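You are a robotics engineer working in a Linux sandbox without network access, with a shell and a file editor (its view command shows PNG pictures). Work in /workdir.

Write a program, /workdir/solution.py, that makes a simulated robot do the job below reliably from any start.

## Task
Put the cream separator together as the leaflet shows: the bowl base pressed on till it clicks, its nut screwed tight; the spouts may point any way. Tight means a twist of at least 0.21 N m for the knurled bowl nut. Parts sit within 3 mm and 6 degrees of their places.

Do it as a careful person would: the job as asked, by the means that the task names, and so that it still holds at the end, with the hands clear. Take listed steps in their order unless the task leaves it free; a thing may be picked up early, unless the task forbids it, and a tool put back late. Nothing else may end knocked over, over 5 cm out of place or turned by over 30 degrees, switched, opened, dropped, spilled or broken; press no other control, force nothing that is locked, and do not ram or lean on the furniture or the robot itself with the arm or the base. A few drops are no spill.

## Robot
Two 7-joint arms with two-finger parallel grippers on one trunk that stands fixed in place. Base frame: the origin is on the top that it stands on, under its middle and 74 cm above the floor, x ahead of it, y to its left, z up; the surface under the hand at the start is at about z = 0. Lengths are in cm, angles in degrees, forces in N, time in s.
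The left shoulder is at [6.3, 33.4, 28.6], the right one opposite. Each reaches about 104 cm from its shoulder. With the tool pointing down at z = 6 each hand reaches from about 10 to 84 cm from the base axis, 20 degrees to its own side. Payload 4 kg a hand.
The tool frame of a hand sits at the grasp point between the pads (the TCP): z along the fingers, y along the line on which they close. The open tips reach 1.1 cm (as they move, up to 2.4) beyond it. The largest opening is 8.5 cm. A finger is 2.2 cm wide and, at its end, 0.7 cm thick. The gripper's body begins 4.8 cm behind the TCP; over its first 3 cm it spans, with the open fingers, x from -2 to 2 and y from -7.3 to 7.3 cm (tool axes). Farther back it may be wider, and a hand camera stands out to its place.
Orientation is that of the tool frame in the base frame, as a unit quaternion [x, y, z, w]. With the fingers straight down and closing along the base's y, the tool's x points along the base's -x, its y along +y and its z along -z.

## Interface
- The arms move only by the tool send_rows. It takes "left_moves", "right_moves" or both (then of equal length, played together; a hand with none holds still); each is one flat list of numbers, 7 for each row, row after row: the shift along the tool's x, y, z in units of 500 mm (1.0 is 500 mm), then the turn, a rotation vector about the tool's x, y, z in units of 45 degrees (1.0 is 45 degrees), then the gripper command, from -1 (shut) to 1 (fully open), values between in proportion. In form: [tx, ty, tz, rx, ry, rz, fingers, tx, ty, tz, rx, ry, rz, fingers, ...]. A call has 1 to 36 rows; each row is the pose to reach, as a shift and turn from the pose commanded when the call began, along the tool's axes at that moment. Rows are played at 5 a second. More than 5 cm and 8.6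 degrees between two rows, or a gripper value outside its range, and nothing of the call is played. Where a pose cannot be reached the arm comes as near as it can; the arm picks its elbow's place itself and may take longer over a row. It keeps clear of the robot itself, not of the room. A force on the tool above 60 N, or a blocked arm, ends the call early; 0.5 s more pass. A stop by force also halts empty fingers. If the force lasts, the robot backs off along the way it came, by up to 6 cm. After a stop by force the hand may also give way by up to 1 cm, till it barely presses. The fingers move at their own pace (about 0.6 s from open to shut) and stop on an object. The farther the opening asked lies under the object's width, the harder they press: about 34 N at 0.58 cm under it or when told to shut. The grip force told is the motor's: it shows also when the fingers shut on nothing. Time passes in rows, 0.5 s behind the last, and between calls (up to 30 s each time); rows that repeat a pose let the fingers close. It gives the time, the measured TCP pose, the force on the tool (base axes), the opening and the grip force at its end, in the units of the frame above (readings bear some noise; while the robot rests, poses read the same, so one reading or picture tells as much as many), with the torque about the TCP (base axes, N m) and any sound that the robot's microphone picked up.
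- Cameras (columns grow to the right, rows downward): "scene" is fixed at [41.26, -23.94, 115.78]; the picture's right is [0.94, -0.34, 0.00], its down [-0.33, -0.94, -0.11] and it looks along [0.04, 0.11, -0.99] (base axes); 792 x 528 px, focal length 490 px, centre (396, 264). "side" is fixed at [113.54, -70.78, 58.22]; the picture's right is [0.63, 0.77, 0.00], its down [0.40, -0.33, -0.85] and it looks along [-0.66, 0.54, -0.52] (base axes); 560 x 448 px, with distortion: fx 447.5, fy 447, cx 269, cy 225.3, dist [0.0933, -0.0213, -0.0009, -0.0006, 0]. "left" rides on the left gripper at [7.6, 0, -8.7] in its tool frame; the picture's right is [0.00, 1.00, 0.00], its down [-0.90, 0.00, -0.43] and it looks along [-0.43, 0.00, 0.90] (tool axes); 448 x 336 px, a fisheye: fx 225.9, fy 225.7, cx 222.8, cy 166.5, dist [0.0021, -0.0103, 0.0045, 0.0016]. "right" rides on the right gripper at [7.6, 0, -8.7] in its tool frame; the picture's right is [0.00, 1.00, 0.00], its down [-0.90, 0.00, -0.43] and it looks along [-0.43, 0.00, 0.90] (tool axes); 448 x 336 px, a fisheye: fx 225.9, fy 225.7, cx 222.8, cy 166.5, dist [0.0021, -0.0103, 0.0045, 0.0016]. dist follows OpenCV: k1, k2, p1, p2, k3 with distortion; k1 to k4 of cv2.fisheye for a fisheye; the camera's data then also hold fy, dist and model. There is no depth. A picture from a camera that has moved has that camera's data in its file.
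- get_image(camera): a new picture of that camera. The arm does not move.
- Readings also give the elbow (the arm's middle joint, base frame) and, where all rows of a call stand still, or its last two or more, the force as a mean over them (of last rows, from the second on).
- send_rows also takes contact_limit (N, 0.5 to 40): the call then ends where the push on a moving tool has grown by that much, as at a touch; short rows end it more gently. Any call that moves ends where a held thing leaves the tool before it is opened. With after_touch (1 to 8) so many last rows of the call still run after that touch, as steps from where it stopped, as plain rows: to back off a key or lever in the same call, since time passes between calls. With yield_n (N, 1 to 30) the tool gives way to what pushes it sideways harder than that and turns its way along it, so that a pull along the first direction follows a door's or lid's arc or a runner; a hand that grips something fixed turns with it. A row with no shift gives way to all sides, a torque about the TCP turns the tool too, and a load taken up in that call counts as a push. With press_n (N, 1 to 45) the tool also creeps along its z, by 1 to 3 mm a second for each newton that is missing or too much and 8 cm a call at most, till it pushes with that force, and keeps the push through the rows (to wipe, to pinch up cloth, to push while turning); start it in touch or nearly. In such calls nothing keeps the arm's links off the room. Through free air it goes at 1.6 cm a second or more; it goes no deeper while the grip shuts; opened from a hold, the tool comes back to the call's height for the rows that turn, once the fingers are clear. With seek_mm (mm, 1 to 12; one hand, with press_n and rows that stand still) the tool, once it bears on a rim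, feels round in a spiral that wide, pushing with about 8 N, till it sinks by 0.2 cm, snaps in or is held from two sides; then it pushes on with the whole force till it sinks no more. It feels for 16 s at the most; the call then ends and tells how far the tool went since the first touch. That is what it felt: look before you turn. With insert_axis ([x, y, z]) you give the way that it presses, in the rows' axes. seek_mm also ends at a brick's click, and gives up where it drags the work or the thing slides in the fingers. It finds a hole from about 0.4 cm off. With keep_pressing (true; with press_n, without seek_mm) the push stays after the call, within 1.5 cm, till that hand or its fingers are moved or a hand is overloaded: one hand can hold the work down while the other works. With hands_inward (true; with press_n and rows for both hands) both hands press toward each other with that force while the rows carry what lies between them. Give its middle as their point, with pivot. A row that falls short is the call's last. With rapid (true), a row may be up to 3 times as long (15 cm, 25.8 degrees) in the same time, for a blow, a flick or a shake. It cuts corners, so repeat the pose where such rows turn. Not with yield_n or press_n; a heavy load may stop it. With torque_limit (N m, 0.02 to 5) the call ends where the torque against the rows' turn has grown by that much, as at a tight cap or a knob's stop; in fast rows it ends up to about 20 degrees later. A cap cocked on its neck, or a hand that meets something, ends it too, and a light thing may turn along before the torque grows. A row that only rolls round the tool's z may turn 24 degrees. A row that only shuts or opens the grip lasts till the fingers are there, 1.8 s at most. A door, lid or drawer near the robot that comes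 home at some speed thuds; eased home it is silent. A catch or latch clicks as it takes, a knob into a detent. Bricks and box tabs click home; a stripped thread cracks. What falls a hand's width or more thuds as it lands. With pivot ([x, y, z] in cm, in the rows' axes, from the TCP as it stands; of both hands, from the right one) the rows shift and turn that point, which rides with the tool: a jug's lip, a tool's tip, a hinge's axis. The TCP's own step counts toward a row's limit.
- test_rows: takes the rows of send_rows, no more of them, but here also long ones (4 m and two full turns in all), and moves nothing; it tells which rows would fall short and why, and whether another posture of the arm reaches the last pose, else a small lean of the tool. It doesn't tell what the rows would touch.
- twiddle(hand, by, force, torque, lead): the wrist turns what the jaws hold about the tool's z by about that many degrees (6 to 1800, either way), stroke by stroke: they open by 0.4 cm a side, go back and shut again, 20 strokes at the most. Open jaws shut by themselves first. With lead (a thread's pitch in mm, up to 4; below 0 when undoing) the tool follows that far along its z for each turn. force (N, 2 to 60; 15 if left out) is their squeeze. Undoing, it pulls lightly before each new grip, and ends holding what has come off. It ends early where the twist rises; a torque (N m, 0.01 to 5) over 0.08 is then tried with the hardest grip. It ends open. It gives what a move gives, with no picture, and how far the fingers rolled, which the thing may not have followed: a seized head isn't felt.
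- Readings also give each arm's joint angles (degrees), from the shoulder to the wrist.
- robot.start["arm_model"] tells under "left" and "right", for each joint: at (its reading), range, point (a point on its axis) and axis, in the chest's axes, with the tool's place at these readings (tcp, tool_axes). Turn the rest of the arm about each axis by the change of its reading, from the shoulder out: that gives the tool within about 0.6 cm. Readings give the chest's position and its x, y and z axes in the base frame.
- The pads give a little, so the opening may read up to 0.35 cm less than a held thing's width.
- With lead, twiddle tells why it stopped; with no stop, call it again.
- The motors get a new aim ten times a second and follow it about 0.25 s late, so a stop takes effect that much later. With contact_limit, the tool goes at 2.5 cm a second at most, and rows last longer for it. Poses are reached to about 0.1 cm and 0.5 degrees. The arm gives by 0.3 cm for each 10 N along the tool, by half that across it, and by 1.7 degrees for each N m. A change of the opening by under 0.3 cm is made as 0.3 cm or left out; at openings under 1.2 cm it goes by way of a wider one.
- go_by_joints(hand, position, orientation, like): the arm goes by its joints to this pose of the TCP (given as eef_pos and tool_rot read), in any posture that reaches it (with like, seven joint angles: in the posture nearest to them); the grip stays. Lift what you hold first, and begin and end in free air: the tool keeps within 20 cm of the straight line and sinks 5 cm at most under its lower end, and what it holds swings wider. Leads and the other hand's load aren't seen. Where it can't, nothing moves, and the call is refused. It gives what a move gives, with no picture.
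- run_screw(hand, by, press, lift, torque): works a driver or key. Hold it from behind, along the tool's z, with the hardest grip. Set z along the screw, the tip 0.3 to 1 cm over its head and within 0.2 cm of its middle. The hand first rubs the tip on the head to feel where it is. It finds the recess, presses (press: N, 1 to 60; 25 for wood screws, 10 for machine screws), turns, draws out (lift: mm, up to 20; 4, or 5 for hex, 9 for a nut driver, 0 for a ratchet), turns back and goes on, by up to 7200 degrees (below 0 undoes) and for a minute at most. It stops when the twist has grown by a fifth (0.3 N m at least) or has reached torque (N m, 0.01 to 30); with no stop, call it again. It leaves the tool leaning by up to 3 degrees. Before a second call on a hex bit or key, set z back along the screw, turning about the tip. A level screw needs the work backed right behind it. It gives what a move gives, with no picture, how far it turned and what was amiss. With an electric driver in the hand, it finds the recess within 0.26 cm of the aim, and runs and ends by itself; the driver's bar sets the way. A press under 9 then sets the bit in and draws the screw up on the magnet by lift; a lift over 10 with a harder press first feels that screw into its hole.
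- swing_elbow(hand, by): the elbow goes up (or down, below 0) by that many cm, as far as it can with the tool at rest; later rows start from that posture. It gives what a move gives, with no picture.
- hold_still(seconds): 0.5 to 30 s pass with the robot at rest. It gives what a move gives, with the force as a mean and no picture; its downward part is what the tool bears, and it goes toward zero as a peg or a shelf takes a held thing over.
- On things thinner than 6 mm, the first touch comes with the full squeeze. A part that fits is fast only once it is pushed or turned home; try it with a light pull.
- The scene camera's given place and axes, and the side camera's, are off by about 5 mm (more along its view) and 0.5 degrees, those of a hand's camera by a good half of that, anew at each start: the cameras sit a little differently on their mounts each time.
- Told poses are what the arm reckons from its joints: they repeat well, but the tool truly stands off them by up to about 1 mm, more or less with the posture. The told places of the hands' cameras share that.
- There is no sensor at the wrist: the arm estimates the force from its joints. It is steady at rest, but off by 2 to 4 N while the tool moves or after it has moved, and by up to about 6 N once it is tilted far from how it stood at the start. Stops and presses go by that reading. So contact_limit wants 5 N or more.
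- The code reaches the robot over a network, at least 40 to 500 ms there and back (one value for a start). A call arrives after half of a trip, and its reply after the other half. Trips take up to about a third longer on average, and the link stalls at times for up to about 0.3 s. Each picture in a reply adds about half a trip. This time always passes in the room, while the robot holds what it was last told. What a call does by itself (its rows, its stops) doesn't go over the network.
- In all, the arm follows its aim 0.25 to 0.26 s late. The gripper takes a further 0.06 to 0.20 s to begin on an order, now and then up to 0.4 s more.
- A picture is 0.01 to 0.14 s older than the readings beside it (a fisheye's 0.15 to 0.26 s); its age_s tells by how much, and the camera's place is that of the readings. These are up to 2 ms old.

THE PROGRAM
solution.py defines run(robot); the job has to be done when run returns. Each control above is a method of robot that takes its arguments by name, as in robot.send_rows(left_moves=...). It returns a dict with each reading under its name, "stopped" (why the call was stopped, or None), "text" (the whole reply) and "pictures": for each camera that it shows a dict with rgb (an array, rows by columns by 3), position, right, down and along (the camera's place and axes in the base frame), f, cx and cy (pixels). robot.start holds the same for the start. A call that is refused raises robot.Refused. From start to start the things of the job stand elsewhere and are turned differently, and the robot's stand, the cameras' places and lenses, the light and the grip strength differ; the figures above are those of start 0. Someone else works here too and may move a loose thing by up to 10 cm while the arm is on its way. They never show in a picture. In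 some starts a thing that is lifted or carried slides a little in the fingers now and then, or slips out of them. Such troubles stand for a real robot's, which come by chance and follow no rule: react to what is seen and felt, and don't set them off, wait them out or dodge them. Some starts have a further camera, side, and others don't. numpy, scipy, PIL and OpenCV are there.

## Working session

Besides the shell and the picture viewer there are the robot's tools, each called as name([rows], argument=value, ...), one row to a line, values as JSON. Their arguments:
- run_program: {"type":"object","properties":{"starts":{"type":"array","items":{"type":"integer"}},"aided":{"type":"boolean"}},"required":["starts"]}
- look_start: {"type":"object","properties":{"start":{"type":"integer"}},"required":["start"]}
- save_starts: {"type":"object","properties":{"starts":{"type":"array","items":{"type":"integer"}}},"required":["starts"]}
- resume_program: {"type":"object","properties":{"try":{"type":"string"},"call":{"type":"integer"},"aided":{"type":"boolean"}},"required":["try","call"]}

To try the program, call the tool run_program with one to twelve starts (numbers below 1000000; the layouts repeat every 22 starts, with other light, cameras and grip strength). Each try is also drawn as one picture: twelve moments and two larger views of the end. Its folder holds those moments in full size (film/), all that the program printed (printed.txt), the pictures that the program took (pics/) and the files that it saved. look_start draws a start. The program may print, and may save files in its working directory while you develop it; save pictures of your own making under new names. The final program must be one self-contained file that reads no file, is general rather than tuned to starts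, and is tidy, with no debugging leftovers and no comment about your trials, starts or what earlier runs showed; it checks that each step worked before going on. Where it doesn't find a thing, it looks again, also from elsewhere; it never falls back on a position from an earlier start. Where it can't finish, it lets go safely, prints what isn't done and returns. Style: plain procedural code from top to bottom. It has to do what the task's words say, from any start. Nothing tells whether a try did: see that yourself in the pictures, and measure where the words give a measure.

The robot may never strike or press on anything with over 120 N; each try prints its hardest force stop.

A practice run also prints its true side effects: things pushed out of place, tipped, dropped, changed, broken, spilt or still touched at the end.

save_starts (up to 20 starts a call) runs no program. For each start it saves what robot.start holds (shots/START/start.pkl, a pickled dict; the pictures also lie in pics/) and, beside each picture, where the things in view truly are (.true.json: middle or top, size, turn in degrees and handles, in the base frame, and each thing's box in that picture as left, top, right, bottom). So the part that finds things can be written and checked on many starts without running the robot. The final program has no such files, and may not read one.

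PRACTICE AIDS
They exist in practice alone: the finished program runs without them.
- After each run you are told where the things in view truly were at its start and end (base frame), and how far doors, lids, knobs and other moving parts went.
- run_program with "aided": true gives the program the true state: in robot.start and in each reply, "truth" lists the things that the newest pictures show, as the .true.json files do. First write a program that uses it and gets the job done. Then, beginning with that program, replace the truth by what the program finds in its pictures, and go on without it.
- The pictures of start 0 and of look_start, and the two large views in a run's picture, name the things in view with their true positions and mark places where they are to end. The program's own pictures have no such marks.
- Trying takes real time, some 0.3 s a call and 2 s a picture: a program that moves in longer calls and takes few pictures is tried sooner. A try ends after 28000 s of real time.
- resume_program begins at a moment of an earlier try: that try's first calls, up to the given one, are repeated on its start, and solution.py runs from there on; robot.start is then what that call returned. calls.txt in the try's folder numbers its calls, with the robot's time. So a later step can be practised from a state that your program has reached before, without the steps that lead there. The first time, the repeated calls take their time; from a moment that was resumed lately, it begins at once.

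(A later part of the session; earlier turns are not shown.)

```bash
cd /workdir && cat dev/p1_head.py dev/p3_motion.py
```

```text
"""Assemble the cream separator in the leaflet's order. Lengths in cm, angles in degrees.

Every part is a solid of revolution. Its pose is a pair (foot, axis): the middle of its
underside and the unit vector along which it stands.
"""
import cv2
import numpy as np
from scipy import ndimage
from scipy.optimize import least_squares
from scipy.spatial.transform import Rotation

UP = np.array([0.0, 0.0, 1.0])
HANDS = ("left", "right")

# outline: half the cross-section as (radius, height), anticlockwise; rings: the edges that show
# in a picture, the plainest from above first; under: those that show from below; paint:
# (radius, height, colour) on the surface, the main colour first.
SHAPES = {
    "housing": dict(
        outline=[(0, 0), (7.6, 0), (7.6, .6), (6.8, .6), (5.6, 5.6), (5.13, 5.6), (5.13, 6),
                 (.8, 6), (.8, 6.3), (.4, 6.3), (.4, 7.2), (0, 7.2)],
        rings=[(5.13, 5.97), (7.6, .6), (.8, 6.2)],
        paint=[(6.2, 3.1, "red"), (7.1, .6, "red"), (2.5, 6, "steel"), (4.5, 6, "steel")]),
    "base": dict(
        outline=[(0, 0), (3.8, 0), (3.8, 1.65), (3.53, 1.65), (3.53, 1.25), (.6, 1.25),
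                 (.6, 10.1), (0, 10.2)],
        rings=[(3.83, 1.65), (3.11, 1.28), (3.53, 1.62), (.58, 1.15), (.55, 10.08)],
        under=[(3.8, 0)],
        paint=[(1.5, 1.25, "steel"), (2.5, 1.25, "steel"), (3.3, 1.28, "gasket"), (2.5, 0, "steel")]),
    "distributor": dict(
        outline=[(.68, 1.2), (2.3, 0), (2.6, 0), (2.6, .33), (1.15, 1.4), (.95, 1.4), (.95, 6),
                 (.68, 6)],
        rings=[(2.59, .33), (.68, 6.05), (.95, 5.97)],
        under=[(2.6, 0), (.68, 1.2)],
        paint=[(1.6, 1.07, "brass"), (2.2, .63, "brass"), (.95, 3.5, "brass"), (1.5, .59, "brass"),
               (.2, 6, "dark")]),
    "disc": dict(
        outline=[(1.07, 1.6), (2.55, 0), (2.8, 0), (2.8, .32), (1.39, 1.72), (1.39, 1.93),
                 (1.07, 1.93)],
        rings=[(2.81, .32), (1.07, 1.93), (1.39, 1.93)],
        under=[(2.8, 0), (2.55, 0), (1.07, 1.6)],
        paint=[(1.8, 1.31, "steel"), (2.4, .72, "steel"), (1.6, 1.03, "steel"), (2.3, .27, "steel")]),
    "necked disc": dict(
        outline=[(1.03, 1.6), (2.55, 0), (2.8, 0), (2.8, .35), (1.28, 1.75), (1.28, 3.4),
                 (1.03, 3.4)],
        rings=[(2.8, .35), (1.02, 3.45), (1.3, 1.74), (1.26, 3.37)],
        under=[(2.8, 0), (2.55, 0), (1.03, 1.6)],
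        paint=[(1.7, 1.36, "copper"), (2.4, .72, "copper"), (1.28, 2.6, "copper"),
               (1.8, .79, "copper")]),
    "hood": dict(
        outline=[(.71, 7.3), (1.5, 7.3), (1.5, 5.8), (3.1, 4.1), (3.1, 0), (3.4, 0), (3.4, 4.18),
                 (1.79, 6), (1.79, 7.8), (.71, 7.8)],
        rings=[(3.41, 4.18), (.72, 7.83), (1.79, 7.75), (1.79, 6), (3.4, .05)],
        under=[(3.4, 0), (3.1, 0)],
        paint=[(1.25, 7.8, "steel"), (2.4, 5.31, "steel"), (3, 4.63, "steel"), (3.1, 1, "steel"),
               (.2, 7.8, "dark")]),
    "nut": dict(
        outline=[(.68, 0), (1.35, 0), (1.35, 1.2), (.68, 1.2)],
        rings=[(1.33, 1.16), (.69, 1.23), (1.36, .06)],
        under=[(1.33, .04), (.69, -.03), (1.36, 1.14)],
        paint=[(1.02, 1.2, "pale brass"), (1.35, .6, "pale brass"), (1.02, 0, "pale brass"),
               (.2, 1.2, "dark")]),
    "skim spout": dict(
        outline=[(5.2, 0), (5.6, 0), (5.6, 7.4), (5.2, 7.4), (5.2, 4.7), (4, 4.95), (4, 4.35),
                 (5.2, 4.2)],
        rings=[(5.62, 7.37), (5.18, 7.32), (4.03, 4.37), (5.6, .05)],
        paint=[(5.4, 7.4, "blue"), (4.6, 4.83, "blue"), (5.6, 3, "blue"), (5.2, 6, "blue")]),
    "cream spout": dict(
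        outline=[(2.62, .8), (4.8, .6), (4.8, 0), (5.1, 0), (5.1, .55), (5.62, .55), (5.62, 4.8),
                 (5.2, 4.8), (5.2, 1.05), (2.62, 1.1)],
        rings=[(5.63, 4.75), (2.63, 1.1), (5.18, 4.7), (5.63, .55)],
        paint=[(3.2, 1.09, "yellow"), (4.4, 1.07, "yellow"), (5.2, 3, "yellow")]),
    "float chamber": dict(
        outline=[(.35, 0), (5.1, 0), (5.1, .55), (5.62, .55), (5.62, 3.4), (5.2, 3.4), (5.2, .82),
                 (2.92, .82), (2.92, 1.45), (2.6, 1.45), (2.6, .82), (.35, .82)],
        rings=[(5.63, 3.35), (2.94, 1.45), (.37, .8), (5.18, 3.3), (5.63, .55)],
        paint=[(1.6, .82, "steel"), (4, .82, "steel"), (5.4, 3.4, "steel")]),
    "float": dict(
        outline=[(0, 0), (2.2, 0), (2.4, .25), (2.4, 1.15), (.68, 1.36), (.68, 2.3), (0, 2.3)],
        rings=[(2.41, 1.15), (.68, 2.28), (.68, 1.37), (2.39, .25)],
        under=[(2.39, .25), (2.41, 1.15)],
        paint=[(.3, 2.3, "red"), (1.2, 1.3, "red"), (2, 1.2, "red"), (1.2, 0, "red")]),
    "tank": dict(
        outline=[(.62, 0), (5.1, 0), (5.1, .55), (6, .55), (7.5, 3.4), (8.25, 7.1), (7.95, 7.1),
                 (7.2, 3.5), (5.7, .88), (1.2, .88), (1.2, 2), (.62, 2)],
        rings=[(8.25, 7.03), (1.21, 1.98), (.64, 1.98), (1.2, .88), (5.7, .88)],
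        paint=[(3, .88, "steel"), (5, .88, "steel"), (7.55, 5.2, "steel"), (.92, 2, "pale brass")]),
    "tap plug": dict(
        outline=[(0, 0), (.5, 0), (.58, 1.3), (1.02, 1.35), (1.02, 1.65), (.58, 2), (.58, 5.3),
                 (1.07, 5.47), (1.07, 7.05), (.8, 7.33), (0, 7.33)],
        rings=[(1.09, 7.06), (1.06, 5.47), (.8, 7.36), (1.01, 1.66), (.58, 2)],
        paint=[(.58, 2.6, "pale brass"), (.58, 3.6, "pale brass"), (.8, 1.83, "pale brass"),
               (.4, 7.33, "slate"), (1.07, 6.2, "slate")]),
    "pipe": dict(outline=[(0, 0), (1.5, 0), (1.5, 6.8), (0, 6.8)]),
    "peg": dict(outline=[(0, 0), (1.15, 0), (1.15, 4.2), (.9, 4.2), (.9, 5.1), (0, 5.1)]),
    "post": dict(outline=[(0, 0), (7, 0), (7, 39), (0, 39)]),
}
# A spout's pipe: its height, and the mix of log(R/G), log(G/B) and brightness in which it stands out.
PIPES = {"skim spout": (5.3, (-1, -1, -.2)), "cream spout": (1.4, (1, 1, 1))}
RACK_HEIGHT = {"disc": 2.62, "tap plug": 1.4}
BOARD_HEIGHT, PEG_SPACING = 1.2, 7.55

# Colours as stretches (from, to, width) in log(R/G), log(G/B), with grey at the origin.
WOOD = np.array([.115, .14])
COLOURS = {
    "steel": ((-.04, -.04), (.025, .04), .045),
    "slate": ((-.04, -.07), (.02, .02), .05),
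    "brass": ((.14, .34), (.36, 1.3), .07),
    "pale brass": ((.11, .24), (.36, 1.2), .07),
    "yellow": ((.11, .33), (.2, 1.1), .07),
    "copper": ((.33, .26), (.85, 1), .11),
    "red": ((.35, .05), (1.4, .35), .13),
    "gasket": ((.17, .01), (.8, .15), .08),
    "blue": ((-.14, -.1), (-1.2, -.6), .1),
}

# width: what the jaws hold; grip: how far over the part's foot; depth: how far the fingertips
# go beyond that; wall: the radius at which a wide part is held by its wall; seat: the foot's
# height in the finished separator; entry: the foot's height where it first meets a close fit.
PARTS = {
    "base": dict(width=1.2, grip=6.5, depth=1, seat=6.45, entry=7.2),
    "distributor": dict(width=1.9, grip=4.2, depth=1, seat=7.7, entry=15.5),
    "disc": dict(width=5.6, grip=.16, depth=1.05, seat=7.95, entry=15),
    "necked disc": dict(width=2.55, grip=2.7, depth=.8, seat=11.35, entry=15),
    "hood": dict(width=3.6, grip=7, depth=.75, seat=7.7, entry=13.5),
    "nut": dict(width=2.7, grip=.75, depth=.45, seat=15.5, entry=16.7),
    "skim spout": dict(width=.4, grip=6.4, depth=1, wall=5.4, seat=5.62, entry=8),
    "cream spout": dict(width=.4, grip=3.2, depth=1, wall=5.4, seat=12.42, entry=13.5),
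    "float chamber": dict(width=.4, grip=2.2, depth=1, wall=5.4, seat=16.62, entry=17.3),
    "float": dict(width=1.35, grip=1.95, depth=.42, seat=17.5, entry=18.2),
    "tank": dict(width=2.4, grip=1.6, depth=.5, seat=19.42, entry=20.2),
    "tap plug": dict(width=2.15, grip=6.2, depth=1, seat=20.4, entry=21.6),
}
# Where the first hand holds a part that lies or is upside down, to pass it to the other.
PASSING_GRIPS = {
    "base": dict(width=7.6, grip=.8, depth=.8),
    "distributor": dict(width=5.2, grip=.16, depth=1),
    "disc": dict(width=5.6, grip=.16, depth=1.05),
    "necked disc": dict(width=5.6, grip=.17, depth=1.05),
    "hood": dict(width=6.8, grip=1.5, depth=1.2),
    "float": dict(width=4.8, grip=.6, depth=.6),
    "tap plug": dict(width=1.16, grip=3.3, depth=.8),
}
DISCS, DISC_PITCH = 7, .5
THREAD_PITCH, NUT_TORQUE = .2, .3
ORDER = ["base", "distributor", *["disc"] * DISCS, "necked disc", "hood", "nut", "skim spout",
         "cream spout", "float chamber", "float", "tank", "tap plug"]
FASTENED = ("base", "nut")
FULL_OPENING = 8.5
WHOLE_TABLE = (0, 95, -95, 95)
MEETING_POINT = np.array([46.0, 0.0, 42.0])

# How freely a fit may shift (cm) and turn (degrees) a pose, along and about three axes.
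LEVEL, ANY_WAY = (1, 1, 0, 0, 0, 0), (1, 1, 1, 10, 10, 10)


# ------------------------------------------------------------------ moving the arms
# A stance is the TCP's x, y, z, then the bearing of the camera's side of the hand, the lean
# of the fingers toward that side and their roll across it.

def stance(position, yaw, lean=0.0, roll=0.0):
    return np.array([*position, yaw, lean, roll], float)


def raised(pose, by):
    return pose + (0, 0, by, 0, 0, 0)


def at_height(pose, z):
    return raised(pose, z - pose[2])


def tool_axes(pose):
    level = np.column_stack([heading(pose[3]), heading(pose[3] - 90), -UP])
    return level @ turn_by([0, pose[4], 0]) @ turn_by([pose[5], 0, 0])


def other_hand(hand):
    return HANDS[hand == "left"]


def shoulder_of(job, hand):
    return np.add(job["arms"][hand]["point"][1], job["reading"]["chest position"])


def outward(job, hand, position):
    return bearing(position[:3] - shoulder_of(job, hand))


def gap_of(job, hand):
    return job["reading"][hand + "_finger_gap"]


def stance_of(position, axes, near):
    """The stance with these tool axes whose bearing is nearest to the given one."""
    yaw, lean, roll = Rotation.from_matrix(axes * (1, -1, -1)).as_euler("ZYX", degrees=True)
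    return stance(position, yaw + 360 * round((near - yaw) / 360), -lean, roll)


def measured(job, hand):
    """The hand's stance as read, its bearing counted the way that the wrist is wound."""
    reading = job["reading"]
    position = np.array(reading[hand + "_eef_pos"], float)
    axes = Rotation.from_quat(reading[hand + "_tool_rot"]).as_matrix()
    wrist = reading[hand + "_joint angles"][6] * (1 if hand == "right" else -1)
    upright = axes[2, 2] < -.8 or hand not in job["aim"]
    return stance_of(position, axes, outward(job, hand, position) + wrist if upright else job["aim"][hand][3])


def wrist_offset(job, hand, pose):
    """From the shoulder to the wrist at this stance, and how far that can be at most."""
    arm = job["arms"][hand]
    shoulder, elbow, wrist = (np.array(arm["point"][k]) for k in (1, 3, 5))
    point = pose[:3] - tool_axes(pose)[:, 2] * np.linalg.norm(wrist - arm["tcp"])
    return (point - shoulder_of(job, hand),
            np.linalg.norm(elbow - shoulder) + np.linalg.norm(wrist - elbow) - 1.5)


def reach_margin(job, hand, pose):
    """How far (cm) the wrist is from the inner and outer ends of the arm's reach."""
    offset, full = wrist_offset(job, hand, pose)
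    other = shoulder_of(job, other_hand(hand))
    room = min(apart(point, other) for point in (pose[:3], offset + shoulder_of(job, hand)))
    twist = 140 - abs(pose[3] - bearing(offset))
    span = np.linalg.norm(offset)
    return min(full - span, span - 24, np.hypot(*offset[:2]) - 21, room - 25, twist / 4)


def within_reach(job, hand, pose):
    """The stance, shifted level as far as the arm's reach makes it necessary."""
    offset, full = wrist_offset(job, hand, pose)
    radius = np.hypot(*offset[:2])
    allowed = np.clip(radius, 21, np.sqrt(max(full ** 2 - offset[2] ** 2, 25 ** 2)))
    return pose + (*(offset[:2] * (allowed / radius - 1)), 0, 0, 0, 0)


def tilted_to_reach(job, hand, pose):
    """The stance, with the fingers tilted toward or from the shoulder if only that reaches it."""
    way = np.radians(outward(job, hand, pose) - pose[3])
    choices = [pose + (0, 0, 0, 0, tilt * np.cos(way), tilt * np.sin(way)) for tilt in (0, 8, -8, 15, -15, 22, 30)]
    return max(choices, key=lambda choice: min(reach_margin(job, hand, choice), 1))


def command(job, control, **arguments):
    """Call one of the robot's controls and keep its reading. Gives why it stopped, or None."""
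    try:
        job["reading"] = control(**arguments)
    except job["robot"].Refused:
        return "refused"
    job["clicked"] |= any(sound in job["reading"]["text"] for sound in ("snap", "click"))
    return job["reading"]["stopped"]


def rows_from(start, poses, gap):
    axes = tool_axes(start)
    grip = float(np.clip(2 * gap / FULL_OPENING - 1, -1, 1))
    rows = []
    for pose in poses:
        turn = Rotation.from_matrix(axes.T @ tool_axes(pose)).as_rotvec(degrees=True)
        rows += [*((pose[:3] - start[:3]) @ axes / 50), *(turn / 45), grip]
    return [float(number) for number in rows]


def path_between(start, end, step):
    """Stances from start to end, at most step cm apart, easing in and out."""
    turn = np.abs(end[3:] - start[3:]).sum()
    length = max(np.linalg.norm(end[:3] - start[:3]) / step, turn / 8)
    if length < .01:
        return []
    if length <= 2:
        paces = np.ones(int(np.ceil(length)))
    else:
        paces = np.r_[.5, np.ones(int(np.ceil(length - 1))), .5]
    return [start + (end - start) * share for share in np.cumsum(paces) / paces.sum()]


def move(job, hand, *waypoints, step=4.0, rest=0, **options):
    """Move through the waypoints. Gives why the hand stopped short, or None."""
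    poses, last = [], job["aim"][hand]
    for waypoint in waypoints:
        poses += path_between(last, waypoint, step)
        last = waypoint
    poses += [last] * max(rest, not poses)
    while poses:
        start = job["aim"][hand]
        count = min(36, len(poses))
        while abs(poses[count - 1][3] - start[3]) > 160:
            count -= 1
        rows = rows_from(start, poses[:count], job["opening"][hand])
        stopped = command(job, job["robot"].send_rows, **{hand + "_moves": rows}, **options)
        end, poses, now = poses[count - 1], poses[count:], measured(job, hand)
        miss = np.abs(now - end)
        if not stopped and "out of reach" in job["reading"]["text"] and miss[:3].max() > .25:
            stopped = "fell short"
        if stopped or "press_n" in options or miss[:3].max() > .8 or miss[3:].max() > 3:
            plumb = np.abs(end - start)[[0, 1, 3, 4, 5]].max() < .01 and "seek_mm" not in options
            job["aim"][hand] = at_height(end, now[2]) if plumb and miss[:2].max() < .5 else now
            return stopped or (None if "press_n" in options else "fell short")
        if "contact_limit" in options or np.linalg.norm((end - start)[:3]) < 2:
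            job["aim"][hand] = end
        else:
            job["aim"][hand] = end + (now - end) * np.where(miss > (.15, .15, .15, .6, .6, .6), 1, .25)
    return None


def feel_to(job, hand, target, step=.5):
    """Go straight to the target unless something is in the way. Tells if it got there."""
    for _ in range(4):
        before = job["aim"][hand]
        stopped = move(job, hand, target, step=step, contact_limit=7)
        if not stopped:
            return True
        if np.linalg.norm((job["aim"][hand] - before)[:3]) < .12 or "left the tool" in stopped:
            break
        step = min(step, .15)
    return False


def lower(job, hand, z, step=.5):
    return feel_to(job, hand, at_height(job["aim"][hand], z), step)


def set_opening(job, hand, gap):
    job["opening"][hand] = gap
    return move(job, hand, rest=2)


def take_view(job, camera):
    return view_from(job, camera, job["robot"].get_image(camera=camera)["pictures"][camera])


def view_from(job, camera, picture):
    if camera not in job["balance"]:
        job["balance"][camera] = white_balance(picture["rgb"])
    mount = job["mount"].get(camera, np.zeros(6))
    if camera not in HANDS:
        return make_view(picture, job["balance"][camera], mount)
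    now = measured(job, camera)
    return make_view(picture, job["balance"][camera], mount, (now[:3], tool_axes(now)),
                     gap_of(job, camera))


# ------------------------------------------------------------------ keeping clear of things

def distance_table(kind):
    """Distance to the part, below 0 inside it, over radius 0..20 and height -15..40, 10 cells to the cm."""
    shape = SHAPES[kind]
    if "distance" not in shape:
        mask = np.ones((550, 200), np.uint8)
        cv2.fillPoly(mask, [np.round((np.array(shape["outline"]) + (0, 15)) * 10).astype(np.int32)], 0)
        shape["distance"] = (ndimage.distance_transform_edt(mask) - ndimage.distance_transform_edt(1 - mask)) / 10
    return shape["distance"]


def clearances(points, solids):
    """How far each point is from the nearest of the solids."""
    least = np.full(len(points), 10.0)
    for kind, (foot, axis) in solids:
        height = (points - foot) @ axis
        radius = np.sqrt(np.maximum(((points - foot) ** 2).sum(-1) - height ** 2, 0))
        cells = np.clip(height * 10 + 150.5, 0, 549), np.clip(radius * 10 + .5, 0, 199)
        least = np.minimum(least, distance_table(kind)[cells[0].astype(int), cells[1].astype(int)])
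    return least


def hand_points(gap):
    """Points on the gripper, its camera and the wrist, in the tool's frame."""
    boxes = [*gripper_boxes(gap), ((3, -2.5, -12), (10, 2.5, -6.5))]
    points = [box_points(low, high, 1.5) for low, high in boxes]
    return np.vstack(points + [circle(4.8, z, 14) for z in np.arange(-34, -7, 2.0)])


def solids_of(thing):
    solids = [(thing["kind"], thing["pose"])]
    if "pipe" in thing:
        foot, axis = thing["pose"]
        way = unit(np.cross(axis, heading(thing["pipe"] - 90)))
        solids.append(("pipe", (foot + 5.4 * way + PIPES[thing["kind"]][0] * axis, way)))
    return solids


def stack_solids(job):
    return [solid for thing in job["stack"] for solid in solids_of(thing)]


def known_solids(job, but=None):
    return [solid for thing in job["stack"] + job["loose"] if thing is not but for solid in solids_of(thing)]


def obstacles(job, but=None):
    posts = [np.zeros(3)] + [shoulder_of(job, hand) * (1, 1, 0) for hand in HANDS]
    return known_solids(job, but) + job["pegs"] + [("post", (foot, UP)) for foot in posts]


def stack_top(job):
    return max((thing["pose"][0][2] + size_of(thing["kind"])[1] for thing in job["stack"]), default=0)


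def clear_height(points, pose, solids):
    """How high the TCP must be at this stance for these points of the tool to be over everything."""
    cloud = pose[:3] + points @ tool_axes(pose).T
    lift = 1.2 - cloud[:, 2].min()
    for kind, (foot, axis) in solids:
        tilt = np.hypot(*axis[:2])
        for radius, height in SHAPES[kind]["outline"]:
            centre = foot + axis * height
            near = np.hypot(*(cloud - centre)[:, :2].T) < radius + 2.3 + tilt
            if near.any():
                lift = max(lift, centre[2] + radius * tilt + 1.2 - cloud[near, 2].min())
    return pose[2] + lift


def travel(job, hand, target, load=(), but=None):
    """Bring the hand and its load (points of the tool) to the target, rising only where it must."""
    start, solids = job["aim"][hand], known_solids(job, but) + job["pegs"]
    points = np.vstack([hand_points(gap_of(job, hand)), hand_points(job["opening"][hand]), *load])
    legs = max(np.linalg.norm((target - start)[:2]) / 3.8, np.abs(target - start)[3:].sum() / 7.9)
    stops = [start + (target - start) * share for share in np.linspace(0, 1, int(legs) + 2)]
    heights = [max(start[2], clear_height(points, within_reach(job, hand, stop), solids)) for stop in stops]
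    heights = np.maximum.accumulate(np.maximum(heights, heights[1:] + [target[2]]))
    for index in range(len(stops) - 2, 0, -1):
        heights[index] = max(heights[index], heights[index + 1] - 6)
    route = [within_reach(job, hand, at_height(stop, z)) for stop, z in zip(stops, heights)]
    return move(job, hand, *route, within_reach(job, hand, target), rest=1)
```

```bash
cd /workdir && cat dev/p2_vision.py
```

```text
# ------------------------------------------------------------------ geometry

def unit(v):
    return v / np.maximum(np.linalg.norm(v, axis=-1, keepdims=True), 1e-9)


def heading(angle):
    return np.array([np.cos(np.radians(angle)), np.sin(np.radians(angle)), 0.0])


def bearing(v):
    return float(np.degrees(np.arctan2(v[1], v[0])))


def apart(a, b):
    """The level distance between two points."""
    return float(np.hypot(a[0] - b[0], a[1] - b[1]))


def turn_by(vector):
    return Rotation.from_rotvec(vector, degrees=True).as_matrix()


def angle_between(a, b):
    return float(np.degrees(np.arccos(np.clip(a @ b, -1, 1))))


def frame_of(axis):
    side = unit(np.cross([0, 1, 0] if abs(axis[1]) < .9 else [1, 0, 0], axis))
    return np.column_stack([side, np.cross(axis, side), axis])


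def circle(radius, height, count):
    a = np.arange(count) * 2 * np.pi / count
    return np.column_stack([radius * np.cos(a), radius * np.sin(a), np.full(count, float(height))])


def size_of(kind):
    """The part's greatest radius and its height."""
    return np.max(SHAPES[kind]["outline"], axis=0)


def is_wide(kind):
    return size_of(kind)[0] > 5


def surface_points(kind, pose, step=1.0):
    """Points all over the part at this pose."""
    outline = np.array(SHAPES[kind]["outline"], float)
    rings = [circle(*(a + (b - a) * share), int(8 + 4 * a[0] / step)) for a, b in zip(outline, outline[1:])
             for share in np.linspace(0, 1, int(np.linalg.norm(b - a) / step) + 2)]
    return pose[0] + np.vstack(rings) @ frame_of(pose[1]).T


def paint_of(kind):
    """The part's coloured rings as (radius, height, colour, the surface's normal)."""
    shape = SHAPES[kind]
    if "spots" not in shape:
        starts = np.array(shape["outline"], float)
        spans = np.roll(starts, -1, 0) - starts
        shape["spots"] = []
        for radius, height, colour in shape["paint"]:
            offsets = (radius, height) - starts
            shares = np.clip((offsets * spans).sum(1) / (spans ** 2).sum(1), 0, 1)
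            dr, dz = unit(spans[np.argmin(np.linalg.norm(offsets - shares[:, None] * spans, axis=1))])
            shape["spots"].append((radius, height, colour, (0, 1) if colour == "dark" else (dz, -dr)))
    return shape["spots"]


def section_of(kind):
    """The cross-section as a mask of 50 cells to the cm, a little inside the true surface."""
    shape = SHAPES[kind]
    if "section" not in shape:
        mask = np.zeros((600, 500), np.uint8)
        cv2.fillPoly(mask, [np.round(np.array(shape["outline"]) * 50).astype(np.int32)], 1)
        whole = np.pad(np.hstack([mask[:, ::-1], mask]), ((4, 0), (0, 0)))
        shape["section"] = cv2.erode(whole, np.ones((7, 7), np.uint8))[4:, 500:] > 0
    return shape["section"]


def fingertip(gap):
    """How far the tips reach beyond the TCP at this opening."""
    return 2.4 - 5.7 + np.sqrt(5.7 ** 2 - (gap / 2 - .6) ** 2)


def box_points(low, high, step):
    spans = [np.linspace(a, b, int(np.ceil((b - a) / step)) + 1) for a, b in zip(low, high)]
    return np.stack(np.meshgrid(*spans, indexing="ij"), -1).reshape(-1, 3)


def gripper_boxes(gap):
    """Fingers, their links and the palm as boxes (low corner, high corner) in the tool frame."""
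    tip, half = fingertip(gap), gap / 2
    boxes = [((-2, -6.5 - .1 * gap, -7.8), (2, 6.5 + .1 * gap, -4.8))]
    for width, inner, outer, back, front in ((1.1, half, half + .75, tip - 2, tip),
                                             (1.1, half, half + 1.4, tip - 3.8, tip - 2),
                                             (1.6, half + .3, half + 2.6, tip - 5, tip - 3.8),
                                             (2, half * .4, 5 + .25 * gap, -4.8, tip - 5)):
        boxes.append(((-width, inner, back), (width, outer, front)))
        boxes.append(((-width, -outer, back), (width, -inner, front)))
    return boxes


# ------------------------------------------------------------------ pictures

def project(view, points):
    x, y, z = np.moveaxis((points - view["eye"]) @ view["axes"], -1, 0)
    k = view["dist"]
    if view["model"] == "fisheye":
        r = np.maximum(np.hypot(x, y), 1e-9)
        t = np.minimum(np.arctan2(r, z), 1.4)
        s = t * t
        scale = t * (1 + s * (k[0] + s * (k[1] + s * (k[2] + s * k[3])))) / r
        u, v = x * scale, y * scale
    else:
        a, b = x / np.maximum(z, 1e-3), y / np.maximum(z, 1e-3)
        s = np.minimum(a * a + b * b, 1.5)
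        scale = 1 + s * (k[0] + s * (k[1] + s * k[4]))
        u = a * scale + 2 * k[2] * a * b + k[3] * (s + 2 * a * a)
        v = b * scale + 2 * k[3] * a * b + k[2] * (s + 2 * b * b)
    return np.stack([view["cx"] + view["fx"] * u, view["cy"] + view["fy"] * v], -1)


def sample(image, pixels, method=cv2.INTER_LINEAR):
    grid = np.clip(pixels, -9, 2000).astype(np.float32).reshape(len(pixels), -1, 2)
    values = cv2.remap(image, grid[..., 0], grid[..., 1], method)
    return values.reshape(pixels.shape[:-1] + image.shape[2:])


def chroma_of(rgb):
    log = np.log(cv2.GaussianBlur(rgb.astype(np.float32), (0, 0), .6) + 8)
    return log[..., :2] - log[..., 1:], log.mean(-1)


def white_balance(rgb):
    """A camera's colour cast and the wood's brightness, from the grey and the wood it shows."""
    chroma, light = chroma_of(rgb)
    lit = (light > 4.1) & (light < 5.45)
    bins = np.arange(-.305, .45, .01)
    counts = np.histogram2d(*chroma[lit].T, bins=[bins, bins])[0]
    counts = np.sqrt(ndimage.gaussian_filter(counts, 1.5))
    both = (counts * ndimage.shift(counts, -WOOD / .01, order=1))[15:46, 15:46]
    cast = (np.array(np.unravel_index(np.argmax(both), both.shape)) - 15) * .01
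    wooden = lit & (np.linalg.norm(chroma - cast - WOOD, axis=-1) < .05)
    return cast, float(np.median(light[wooden if wooden.any() else lit]))


def slopes_of(image):
    return cv2.Scharr(image, cv2.CV_32F, 1, 0) / 32, cv2.Scharr(image, cv2.CV_32F, 0, 1) / 32


def edge_field(gx, gy, floor):
    """Edge direction as a doubled angle; its length is near 1 at a clear edge and 0 elsewhere."""
    xx, yy, xy = (gx * gx).sum(-1), (gy * gy).sum(-1), (gx * gy).sum(-1)
    return np.stack([xx - yy, 2 * xy], -1) / (xx + yy + floor * floor)[..., None]


def remount(view, mount):
    """Correct a view's place by the camera's error on its mount (shift, turn)."""
    view["eye"] = view["told eye"] + view["told axes"] @ mount[:3]
    view["axes"] = view["told axes"] @ turn_by(mount[3:])


def make_view(picture, balance, mount, tool=None, gap=None):
    axes = np.column_stack([picture["right"], picture["down"], picture["along"]])
    view = {"told eye": np.array(picture["position"], float),
            "told axes": Rotation.from_matrix(axes).as_matrix(),
            "model": picture.get("model"), "dist": picture.get("dist", np.zeros(5)),
            "fx": picture["f"], "fy": picture.get("fy", picture["f"]),
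            "cx": picture["cx"], "cy": picture["cy"], "tool": tool, "maps": {}}
    remount(view, mount)
    cast, wood_light = balance
    chroma, light = chroma_of(picture["rgb"])
    view["chroma"], view["light"] = chroma - cast.astype(np.float32), light - wood_light
    view["image"] = cv2.GaussianBlur(picture["rgb"].astype(np.float32), (0, 0), .55)
    view["image"] *= 140 / np.exp(wood_light)
    view["gx"], view["gy"] = slopes_of(view["image"])
    view["edges"] = edge_field(view["gx"], view["gy"], 9)

    rows, columns = np.indices(light.shape)
    inside = np.zeros(light.shape, bool)
    inside[3:-3, 3:-3] = True
    if view["model"] == "fisheye":
        inside &= np.hypot(columns - view["cx"], rows - view["cy"]) < view["fx"]
    gripper = np.zeros(light.shape, np.uint8)
    if tool is not None:
        for low, high in gripper_boxes(gap):
            pixels = project(view, tool[0] + box_points(low, high, 1.5) @ tool[1].T)
            cv2.fillConvexPoly(gripper, cv2.convexHull(np.round(pixels).astype(np.int32)), 1)
        gripper = cv2.dilate(gripper, np.ones((7, 7), np.uint8))
    view["inside"] = inside.astype(np.float32)
    view["free"] = (inside & (gripper == 0)).astype(np.float32)
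    return view


def colour_map(view, colour):
    """How well each pixel has this colour, from 0 to 1."""
    if colour not in view["maps"]:
        if colour == "dark":
            match = np.clip((-view["light"] - .3) / .4, 0, 1)
        else:
            start, end, width = COLOURS[colour]
            offset, span = view["chroma"] - start, np.subtract(end, start)
            share = np.clip(offset @ span / (span @ span), 0, 1)[..., None]
            miss = np.linalg.norm(offset - share * span, axis=-1)
            match = np.exp(-.5 * (miss / (width * (1 + share[..., 0] * (span @ span > .1)))) ** 4)
            if colour == "steel":
                match *= np.clip((view["light"] + .9) / .3, 0, 1)
            if colour == "slate":
                match *= np.clip((.3 - view["light"]) / .15, 0, 1)
        view["maps"][colour] = match.astype(np.float32)
    return view["maps"][colour]


def in_sight(view, points, solids):
    """Which points lie in the picture, hidden neither by the gripper nor by these solids."""
    pixels = project(view, points)
    seen = sample(view["free"], pixels) > .99
    if view["tool"] is not None:
        before_fingers = (points - view["tool"][0]) @ view["tool"][1] - (1.3, 0, 0)
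        near = (before_fingers[:, 0] > 0) & (before_fingers[:, 2] < 2)
        seen |= near & (sample(view["inside"], pixels) > .99)
    steps = np.arange(.1, 13, .1)[None, :, None]
    rays = points[:, None] + unit(view["eye"] - points)[:, None] * steps
    for kind, (foot, axis) in solids:
        height = (rays - foot) @ axis
        radius = np.sqrt(np.maximum(((rays - foot) ** 2).sum(-1) - height ** 2, 0))
        cells = np.clip(height * 50 + .5, 0, 599), np.clip(radius * 50 + .5, 0, 499)
        seen &= ~section_of(kind)[cells[0].astype(int), cells[1].astype(int)].any(1)
    return seen


def visible_edges(view, kind, pose, others=()):
    """Points on the part's rings and side contours, with tangents, in the part's frame."""
    foot, axis = pose
    frame = frame_of(axis)
    eye = (view["eye"] - foot) @ frame
    points, tangents = [], []
    shape = SHAPES[kind]
    for radius, height in shape.get("under", shape["rings"]) if eye[2] < 0 else shape["rings"]:
        ring = circle(radius, height, int(16 + 14 * radius))
        points.append(ring)
        tangents.append(unit(np.cross(UP, ring)))
    outline = np.array(shape["outline"], float)
    for (r0, z0), (r1, z1) in zip(outline, outline[1:]):
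        if z1 - z0 < .9 or r1 == 0:
            continue
        cosine = (r0 + (r1 - r0) / (z1 - z0) * (eye[2] - z0)) / max(np.hypot(*eye[:2]), 1e-6)
        if abs(cosine) < .9:
            for side in (-1, 1):
                out = heading(bearing(eye) + side * np.degrees(np.arccos(cosine)))
                low, high = r0 * out + z0 * UP, r1 * out + z1 * UP
                shares = np.linspace(0, 1, int(3 * (z1 - z0)) + 2)[1:-1, None]
                points.append(low + shares * (high - low))
                tangents.append(np.tile(unit(high - low), (len(shares), 1)))
    points, tangents = np.vstack(points), np.vstack(tangents)
    seen = in_sight(view, foot + points @ frame.T, [(kind, pose), *others])
    return points[seen], tangents[seen]


def pixels_and_normals(view, points, tangents):
    pixels = project(view, points)
    along = unit(project(view, points + .02 * tangents) - pixels)
    return pixels, np.stack([along[..., 1], -along[..., 0]], -1)


def edge_agreement(view, pixels, normals):
    field = sample(view["edges"], pixels)
    x, y = normals[..., 0], normals[..., 1]
    return field[..., 0] * (x * x - y * y) + field[..., 1] * 2 * x * y


def nearest_edges(view, pixels, normals, reach):
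    """For each pixel the offset along its normal to the best edge, and that edge's weight."""
    steps = np.arange(-reach - .25, reach + .3, .25)
    line = pixels[:, None] + normals[:, None] * steps[None, :, None]
    gx, gy = (sample(view[name], line, cv2.INTER_CUBIC) for name in ("gx", "gy"))
    across = np.linalg.norm(gx * normals[:, None, :1] + gy * normals[:, None, 1:], axis=-1)
    peaks = (across[:, 1:-1] > across[:, :-2]) & (across[:, 1:-1] >= across[:, 2:])
    best = np.argmax(peaks * across[:, 1:-1] * np.exp(-.5 * (steps[1:-1] / reach) ** 2), 1) + 1
    index = np.arange(len(pixels))
    before, top, after = (across[index, best + k] for k in (-1, 0, 1))
    offsets = steps[best] + .125 * (before - after) / np.minimum(before - 2 * top + after, -1e-6)
    offsets = np.where(peaks.any(1), offsets, 0)
    agreement = edge_agreement(view, line[index, best], normals)
    return offsets, np.where(peaks.any(1), np.clip(agreement, 0, 1), 0)


def moved(pose, change, axes, pivot):
    """The pose shifted and turned (change: six numbers along axes) about a point on its axis."""
    foot, axis = pose
    new_axis = turn_by(axes @ change[3:]) @ axis
    return foot + pivot * (axis - new_axis) + axes @ change[:3], new_axis


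def fit_pose(views, kind, pose, freedom, axes=np.eye(3), pivot=0.0, others=()):
    """Pull the part's edges onto the pictures'; freedom is how far each of six numbers may go."""
    freedom = np.asarray(freedom, float)
    change = np.zeros(6)
    for reach in (2.5, 1.75, 1.25, 1.25):
        now = moved(pose, change, axes, pivot)
        frame, centre = frame_of(now[1]), now[0] + pivot * now[1]
        rows = []
        for view in views:
            points, tangents = visible_edges(view, kind, now, others)
            if len(points) < 12:
                continue
            arms = (points - pivot * UP) @ frame.T
            pixels, normals = pixels_and_normals(view, centre + arms, tangents @ frame.T)
            motions = [*axes.T, *(np.radians(np.cross(line, arms)) for line in axes.T)]
            slopes = [((project(view, centre + arms + .01 * motion) - pixels) * normals).sum(-1) / .01
                      for motion in motions]
            rows.append(np.column_stack([*slopes, *nearest_edges(view, pixels, normals, reach)]))
        if not rows:
            break
        rows = np.vstack(rows)
        slope, offsets, weights = rows[:, :6] * freedom, rows[:, 6], rows[:, 7]
        step = np.zeros(6)
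        for _ in range(6):
            trust = weights / (1 + ((offsets - slope @ step) / (.35 * reach)) ** 2)
            step = np.linalg.solve(slope.T @ (slope * trust[:, None]) + np.eye(6),
                                   slope.T @ (trust * offsets) - change / np.maximum(freedom, 1e-9))
        change += step * freedom
    return moved(pose, change, axes, pivot)


def visible_paint(view, kind, pose, others=()):
    """For each colour the points of the part that show it to the camera."""
    frame, painted = frame_of(pose[1]), {}
    for radius, height, colour, normal in paint_of(kind):
        spots = pose[0] + circle(radius, height, 20) @ frame.T
        facing = (unit(view["eye"] - spots) * (circle(*normal, 20) @ frame.T)).sum(1)
        spots = spots[facing > (.7 if colour == "dark" else .3)]
        # A hole shows dark only while the table closes it from below.
        if len(spots) > 3 and (colour != "dark" or pose[0][2] < 2):
            painted.setdefault(colour, []).extend(spots[in_sight(view, spots, [(kind, pose), *others])])
    return {colour: np.array(spots) for colour, spots in painted.items() if len(spots) > 3}


def match_of(views, kind, pose, others=()):
    """How well the pictures show the part at this pose, by edges and colours, from 0 to 1."""
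    foot, frame = pose[0], frame_of(pose[1])
    edges, shares = [], {}
    for view in views:
        points, tangents = visible_edges(view, kind, pose, others)
        if len(points) < 20:
            continue
        pixels, normals = pixels_and_normals(view, foot + points @ frame.T, tangents @ frame.T)
        offsets, weights = nearest_edges(view, pixels, normals, 1.5)
        edges.extend(weights * np.exp(-.5 * (offsets / .9) ** 2))
        for colour, spots in visible_paint(view, kind, pose, others).items():
            shares.setdefault(colour, []).extend(sample(colour_map(view, colour), project(view, spots)))
    colours = [np.mean(match) for match in shares.values()]
    return float(np.sqrt(np.mean(edges) * (np.mean(colours) + min(colours)) / 2)) if colours else 0.0


def edge_scores(views, kind, pose, changes, axes=np.eye(3), pivot=0.0, others=()):
    """How well the part's edges lie on the pictures' after each of these changes of its pose."""
    frame = frame_of(pose[1])
    turns = turn_by(changes[:, 3:] @ axes.T).transpose(0, 2, 1)
    centres = pose[0] + pivot * pose[1] + changes[:, :3] @ axes.T
    scores = np.zeros(len(changes))
    for view in views:
        points, tangents = visible_edges(view, kind, pose, others)
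        if len(points) >= 20:
            thin = slice(None, None, 1 + len(points) // 120)
            arms, tangents = (points[thin] - pivot * UP) @ frame.T, tangents[thin] @ frame.T
            for first in range(0, len(changes), 2000):
                some = slice(first, first + 2000)
                pixels, normals = pixels_and_normals(view, centres[some, None] + arms @ turns[some],
                                                     tangents @ turns[some])
                scores[some] += edge_agreement(view, pixels, normals).mean(1)
    return scores


def colour_scores(views, kind, pose, shifts):
    """How well the part's colours lie on the pictures' after each of these shifts."""
    scores = np.zeros(len(shifts))
    for view in views:
        painted = visible_paint(view, kind, pose)
        for colour, spots in painted.items():
            pixels = project(view, shifts[:, None] + spots[::1 + len(spots) // 16])
            scores += sample(colour_map(view, colour), pixels).mean(1) / len(painted)
    return scores


def changes_within(spans):
    ranges = [np.arange(-int(far / step), int(far / step) + 1) * step for far, step in spans]
    return np.stack(np.meshgrid(*ranges, indexing="ij"), -1)


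def search_pose(views, kind, pose, spans, freedom, axes=np.eye(3), pivot=0.0, others=()):
    """The best pose within spans (six pairs: how far, in what steps) of this one, and its match."""
    changes = changes_within(spans)
    flat = changes.reshape(-1, 6)
    scores = edge_scores(views, kind, pose, flat, axes, pivot, others).reshape(changes.shape[:-1])
    peaks = np.flatnonzero(scores == ndimage.maximum_filter(scores, 3))
    results = []
    for peak in peaks[np.argsort(-scores.ravel()[peaks])[:3]]:
        start = moved(pose, flat[peak], axes, pivot)
        fitted = fit_pose(views, kind, start, freedom, axes, pivot, others)
        results.append((fitted, match_of(views, kind, fitted, others)))
    return max(results, key=lambda result: result[1])


def plan_view(view, area, cell, height):
    """Where the cells of a level grid at this height lie in the picture."""
    key = (area, cell, round(height * 2) / 2)
    if key not in view["maps"]:
        x, y = np.arange(area[0], area[1], cell), np.arange(area[2], area[3], cell)
        grid = np.stack(np.broadcast_arrays(x[:, None], y[None, :], key[2]), -1)
        view["maps"][key] = project(view, grid).astype(np.float32)
    return view["maps"][key]


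def ring_kernel(radius, cell):
    """A ring-shaped weight, and the doubled angle of its normal, on a grid."""
    half = int(radius / cell) + 2
    x, y = np.indices((2 * half + 1, 2 * half + 1)) - half
    weight = np.clip(1 - abs(np.hypot(x, y) - radius / cell), 0, 1)
    angle = 2 * np.arctan2(x, y)
    return weight / weight.sum(), np.cos(angle), np.sin(angle)


def find_standing(view, kind, area, level, cell=.25, count=4):
    """Parts of this kind standing at this level within area (x0, x1, y0, y1), as (pose, match)."""
    edges, colours = 0, []
    for radius, height in SHAPES[kind]["rings"][:2]:
        flat = sample(view["image"], plan_view(view, area, cell, level + height))
        field = edge_field(*slopes_of(cv2.GaussianBlur(flat, (0, 0), .7)), 30 * cell)
        weight, cosine, sine = ring_kernel(radius, cell)
        edges += (cv2.filter2D(field[..., 0], -1, weight * cosine)
                  + cv2.filter2D(field[..., 1], -1, weight * sine)) / 2
    for radius, height, colour, normal in paint_of(kind):
        if normal[1] > -.1:
            flat = sample(colour_map(view, colour), plan_view(view, area, cell, level + height))
            colours.append(cv2.filter2D(flat, -1, ring_kernel(radius, cell)[0]))
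    scores = np.maximum(edges, 0) * np.mean(colours, 0)
    peaks = np.argwhere((scores == ndimage.maximum_filter(scores, int(2.5 / cell))) & (scores > .06))
    found = []
    for i, j in peaks[np.argsort(-scores[tuple(peaks.T)])[:count]]:
        foot = np.array([area[0] + i * cell, area[2] + j * cell, level])
        pose = fit_pose([view], kind, (foot, UP), LEVEL)
        found.append((pose, match_of([view], kind, pose)))
    return sorted(found, key=lambda result: -result[1])


def silhouette(view, solids):
    mask = np.zeros(view["free"].shape, np.uint8)
    for kind, pose in solids:
        pixels = np.clip(project(view, surface_points(kind, pose, 2)), -999, 999)
        cv2.fillConvexPoly(mask, cv2.convexHull(np.round(pixels).astype(np.int32)), 1)
    return mask


def coloured_places(views, kind, area, top, known, count):
    """Compact places in space where all views see the part's colour, apart from the known solids."""
    cell = .5
    spans = np.arange(area[0], area[1], cell), np.arange(area[2], area[3], cell), np.arange(.5, top, cell)
    grid = np.stack(np.meshgrid(*spans, indexing="ij"), -1)
    votes, voters = 0, 0
    for view in views:
        pixels = project(view, grid.reshape(len(grid), -1, 3))
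        seen = sample(view["free"] * (1 - silhouette(view, known)), pixels)
        votes += seen * sample(colour_map(view, SHAPES[kind]["paint"][0][2]), pixels)
        voters += seen
    solid = ((votes / np.maximum(voters, 2)) ** 4).reshape(grid.shape[:-1])
    blur = np.clip(size_of(kind)[0] / 2, 1, 1.4) / cell
    density = ndimage.gaussian_filter(solid, blur, mode=("nearest", "nearest", "constant"))
    density -= 1.5 * ndimage.gaussian_filter(density, (3 * blur, 3 * blur, 0), mode="nearest")
    peaks = np.argwhere((density == ndimage.maximum_filter(density, 7)) & (density > .02))
    return grid[tuple(peaks[np.argsort(-density[tuple(peaks.T)])[:count]].T)]


def stands_out(views, kind, pose, known):
    """The share of the part's surroundings in the pictures that hasn't its own colour."""
    shares = []
    for view in views:
        own = silhouette(view, [(kind, pose)])
        inner, outer = (cv2.dilate(own, np.ones((size, size), np.uint8)) for size in (7, 17))
        border = (outer > inner) & (view["free"] > silhouette(view, known))
        shares.extend(1 - colour_map(view, SHAPES[kind]["paint"][0][2])[border])
    return float(np.mean(shares)) if shares else 1.0


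def find_fallen(views, kind, place, others):
    """The part near this place, whichever way it lies, as (pose, match)."""
    pivot = size_of(kind)[1] * .45
    changes = changes_within([(1.65, .4)] * 2 + [(1.6, .5)] + [(0, 1)] * 3).reshape(-1, 6)
    guesses = []
    for index, height in enumerate(np.linspace(1, -1, int(np.clip(100 * pivot, 100, 250)))):
        axis = np.sqrt(1 - height ** 2) * heading(137.5 * index) + height * UP
        pose = place - pivot * axis, axis
        colours = colour_scores(views, kind, pose, changes[:, :3])
        likely = np.argsort(-colours)[:150]
        scores = colours[likely] + edge_scores(views, kind, pose, changes[likely])
        guesses.append((scores.max(), (pose[0] + changes[likely[np.argmax(scores)], :3], axis)))
    results = []
    for _, pose in sorted(guesses, key=lambda guess: -guess[0])[:len(guesses) // 14]:
        for _ in range(3):
            pose = fit_pose(views, kind, pose, ANY_WAY, pivot=pivot, others=others)
        results.append((pose, match_of(views, kind, pose, others)))
    return max(results, key=lambda result: result[1])
```

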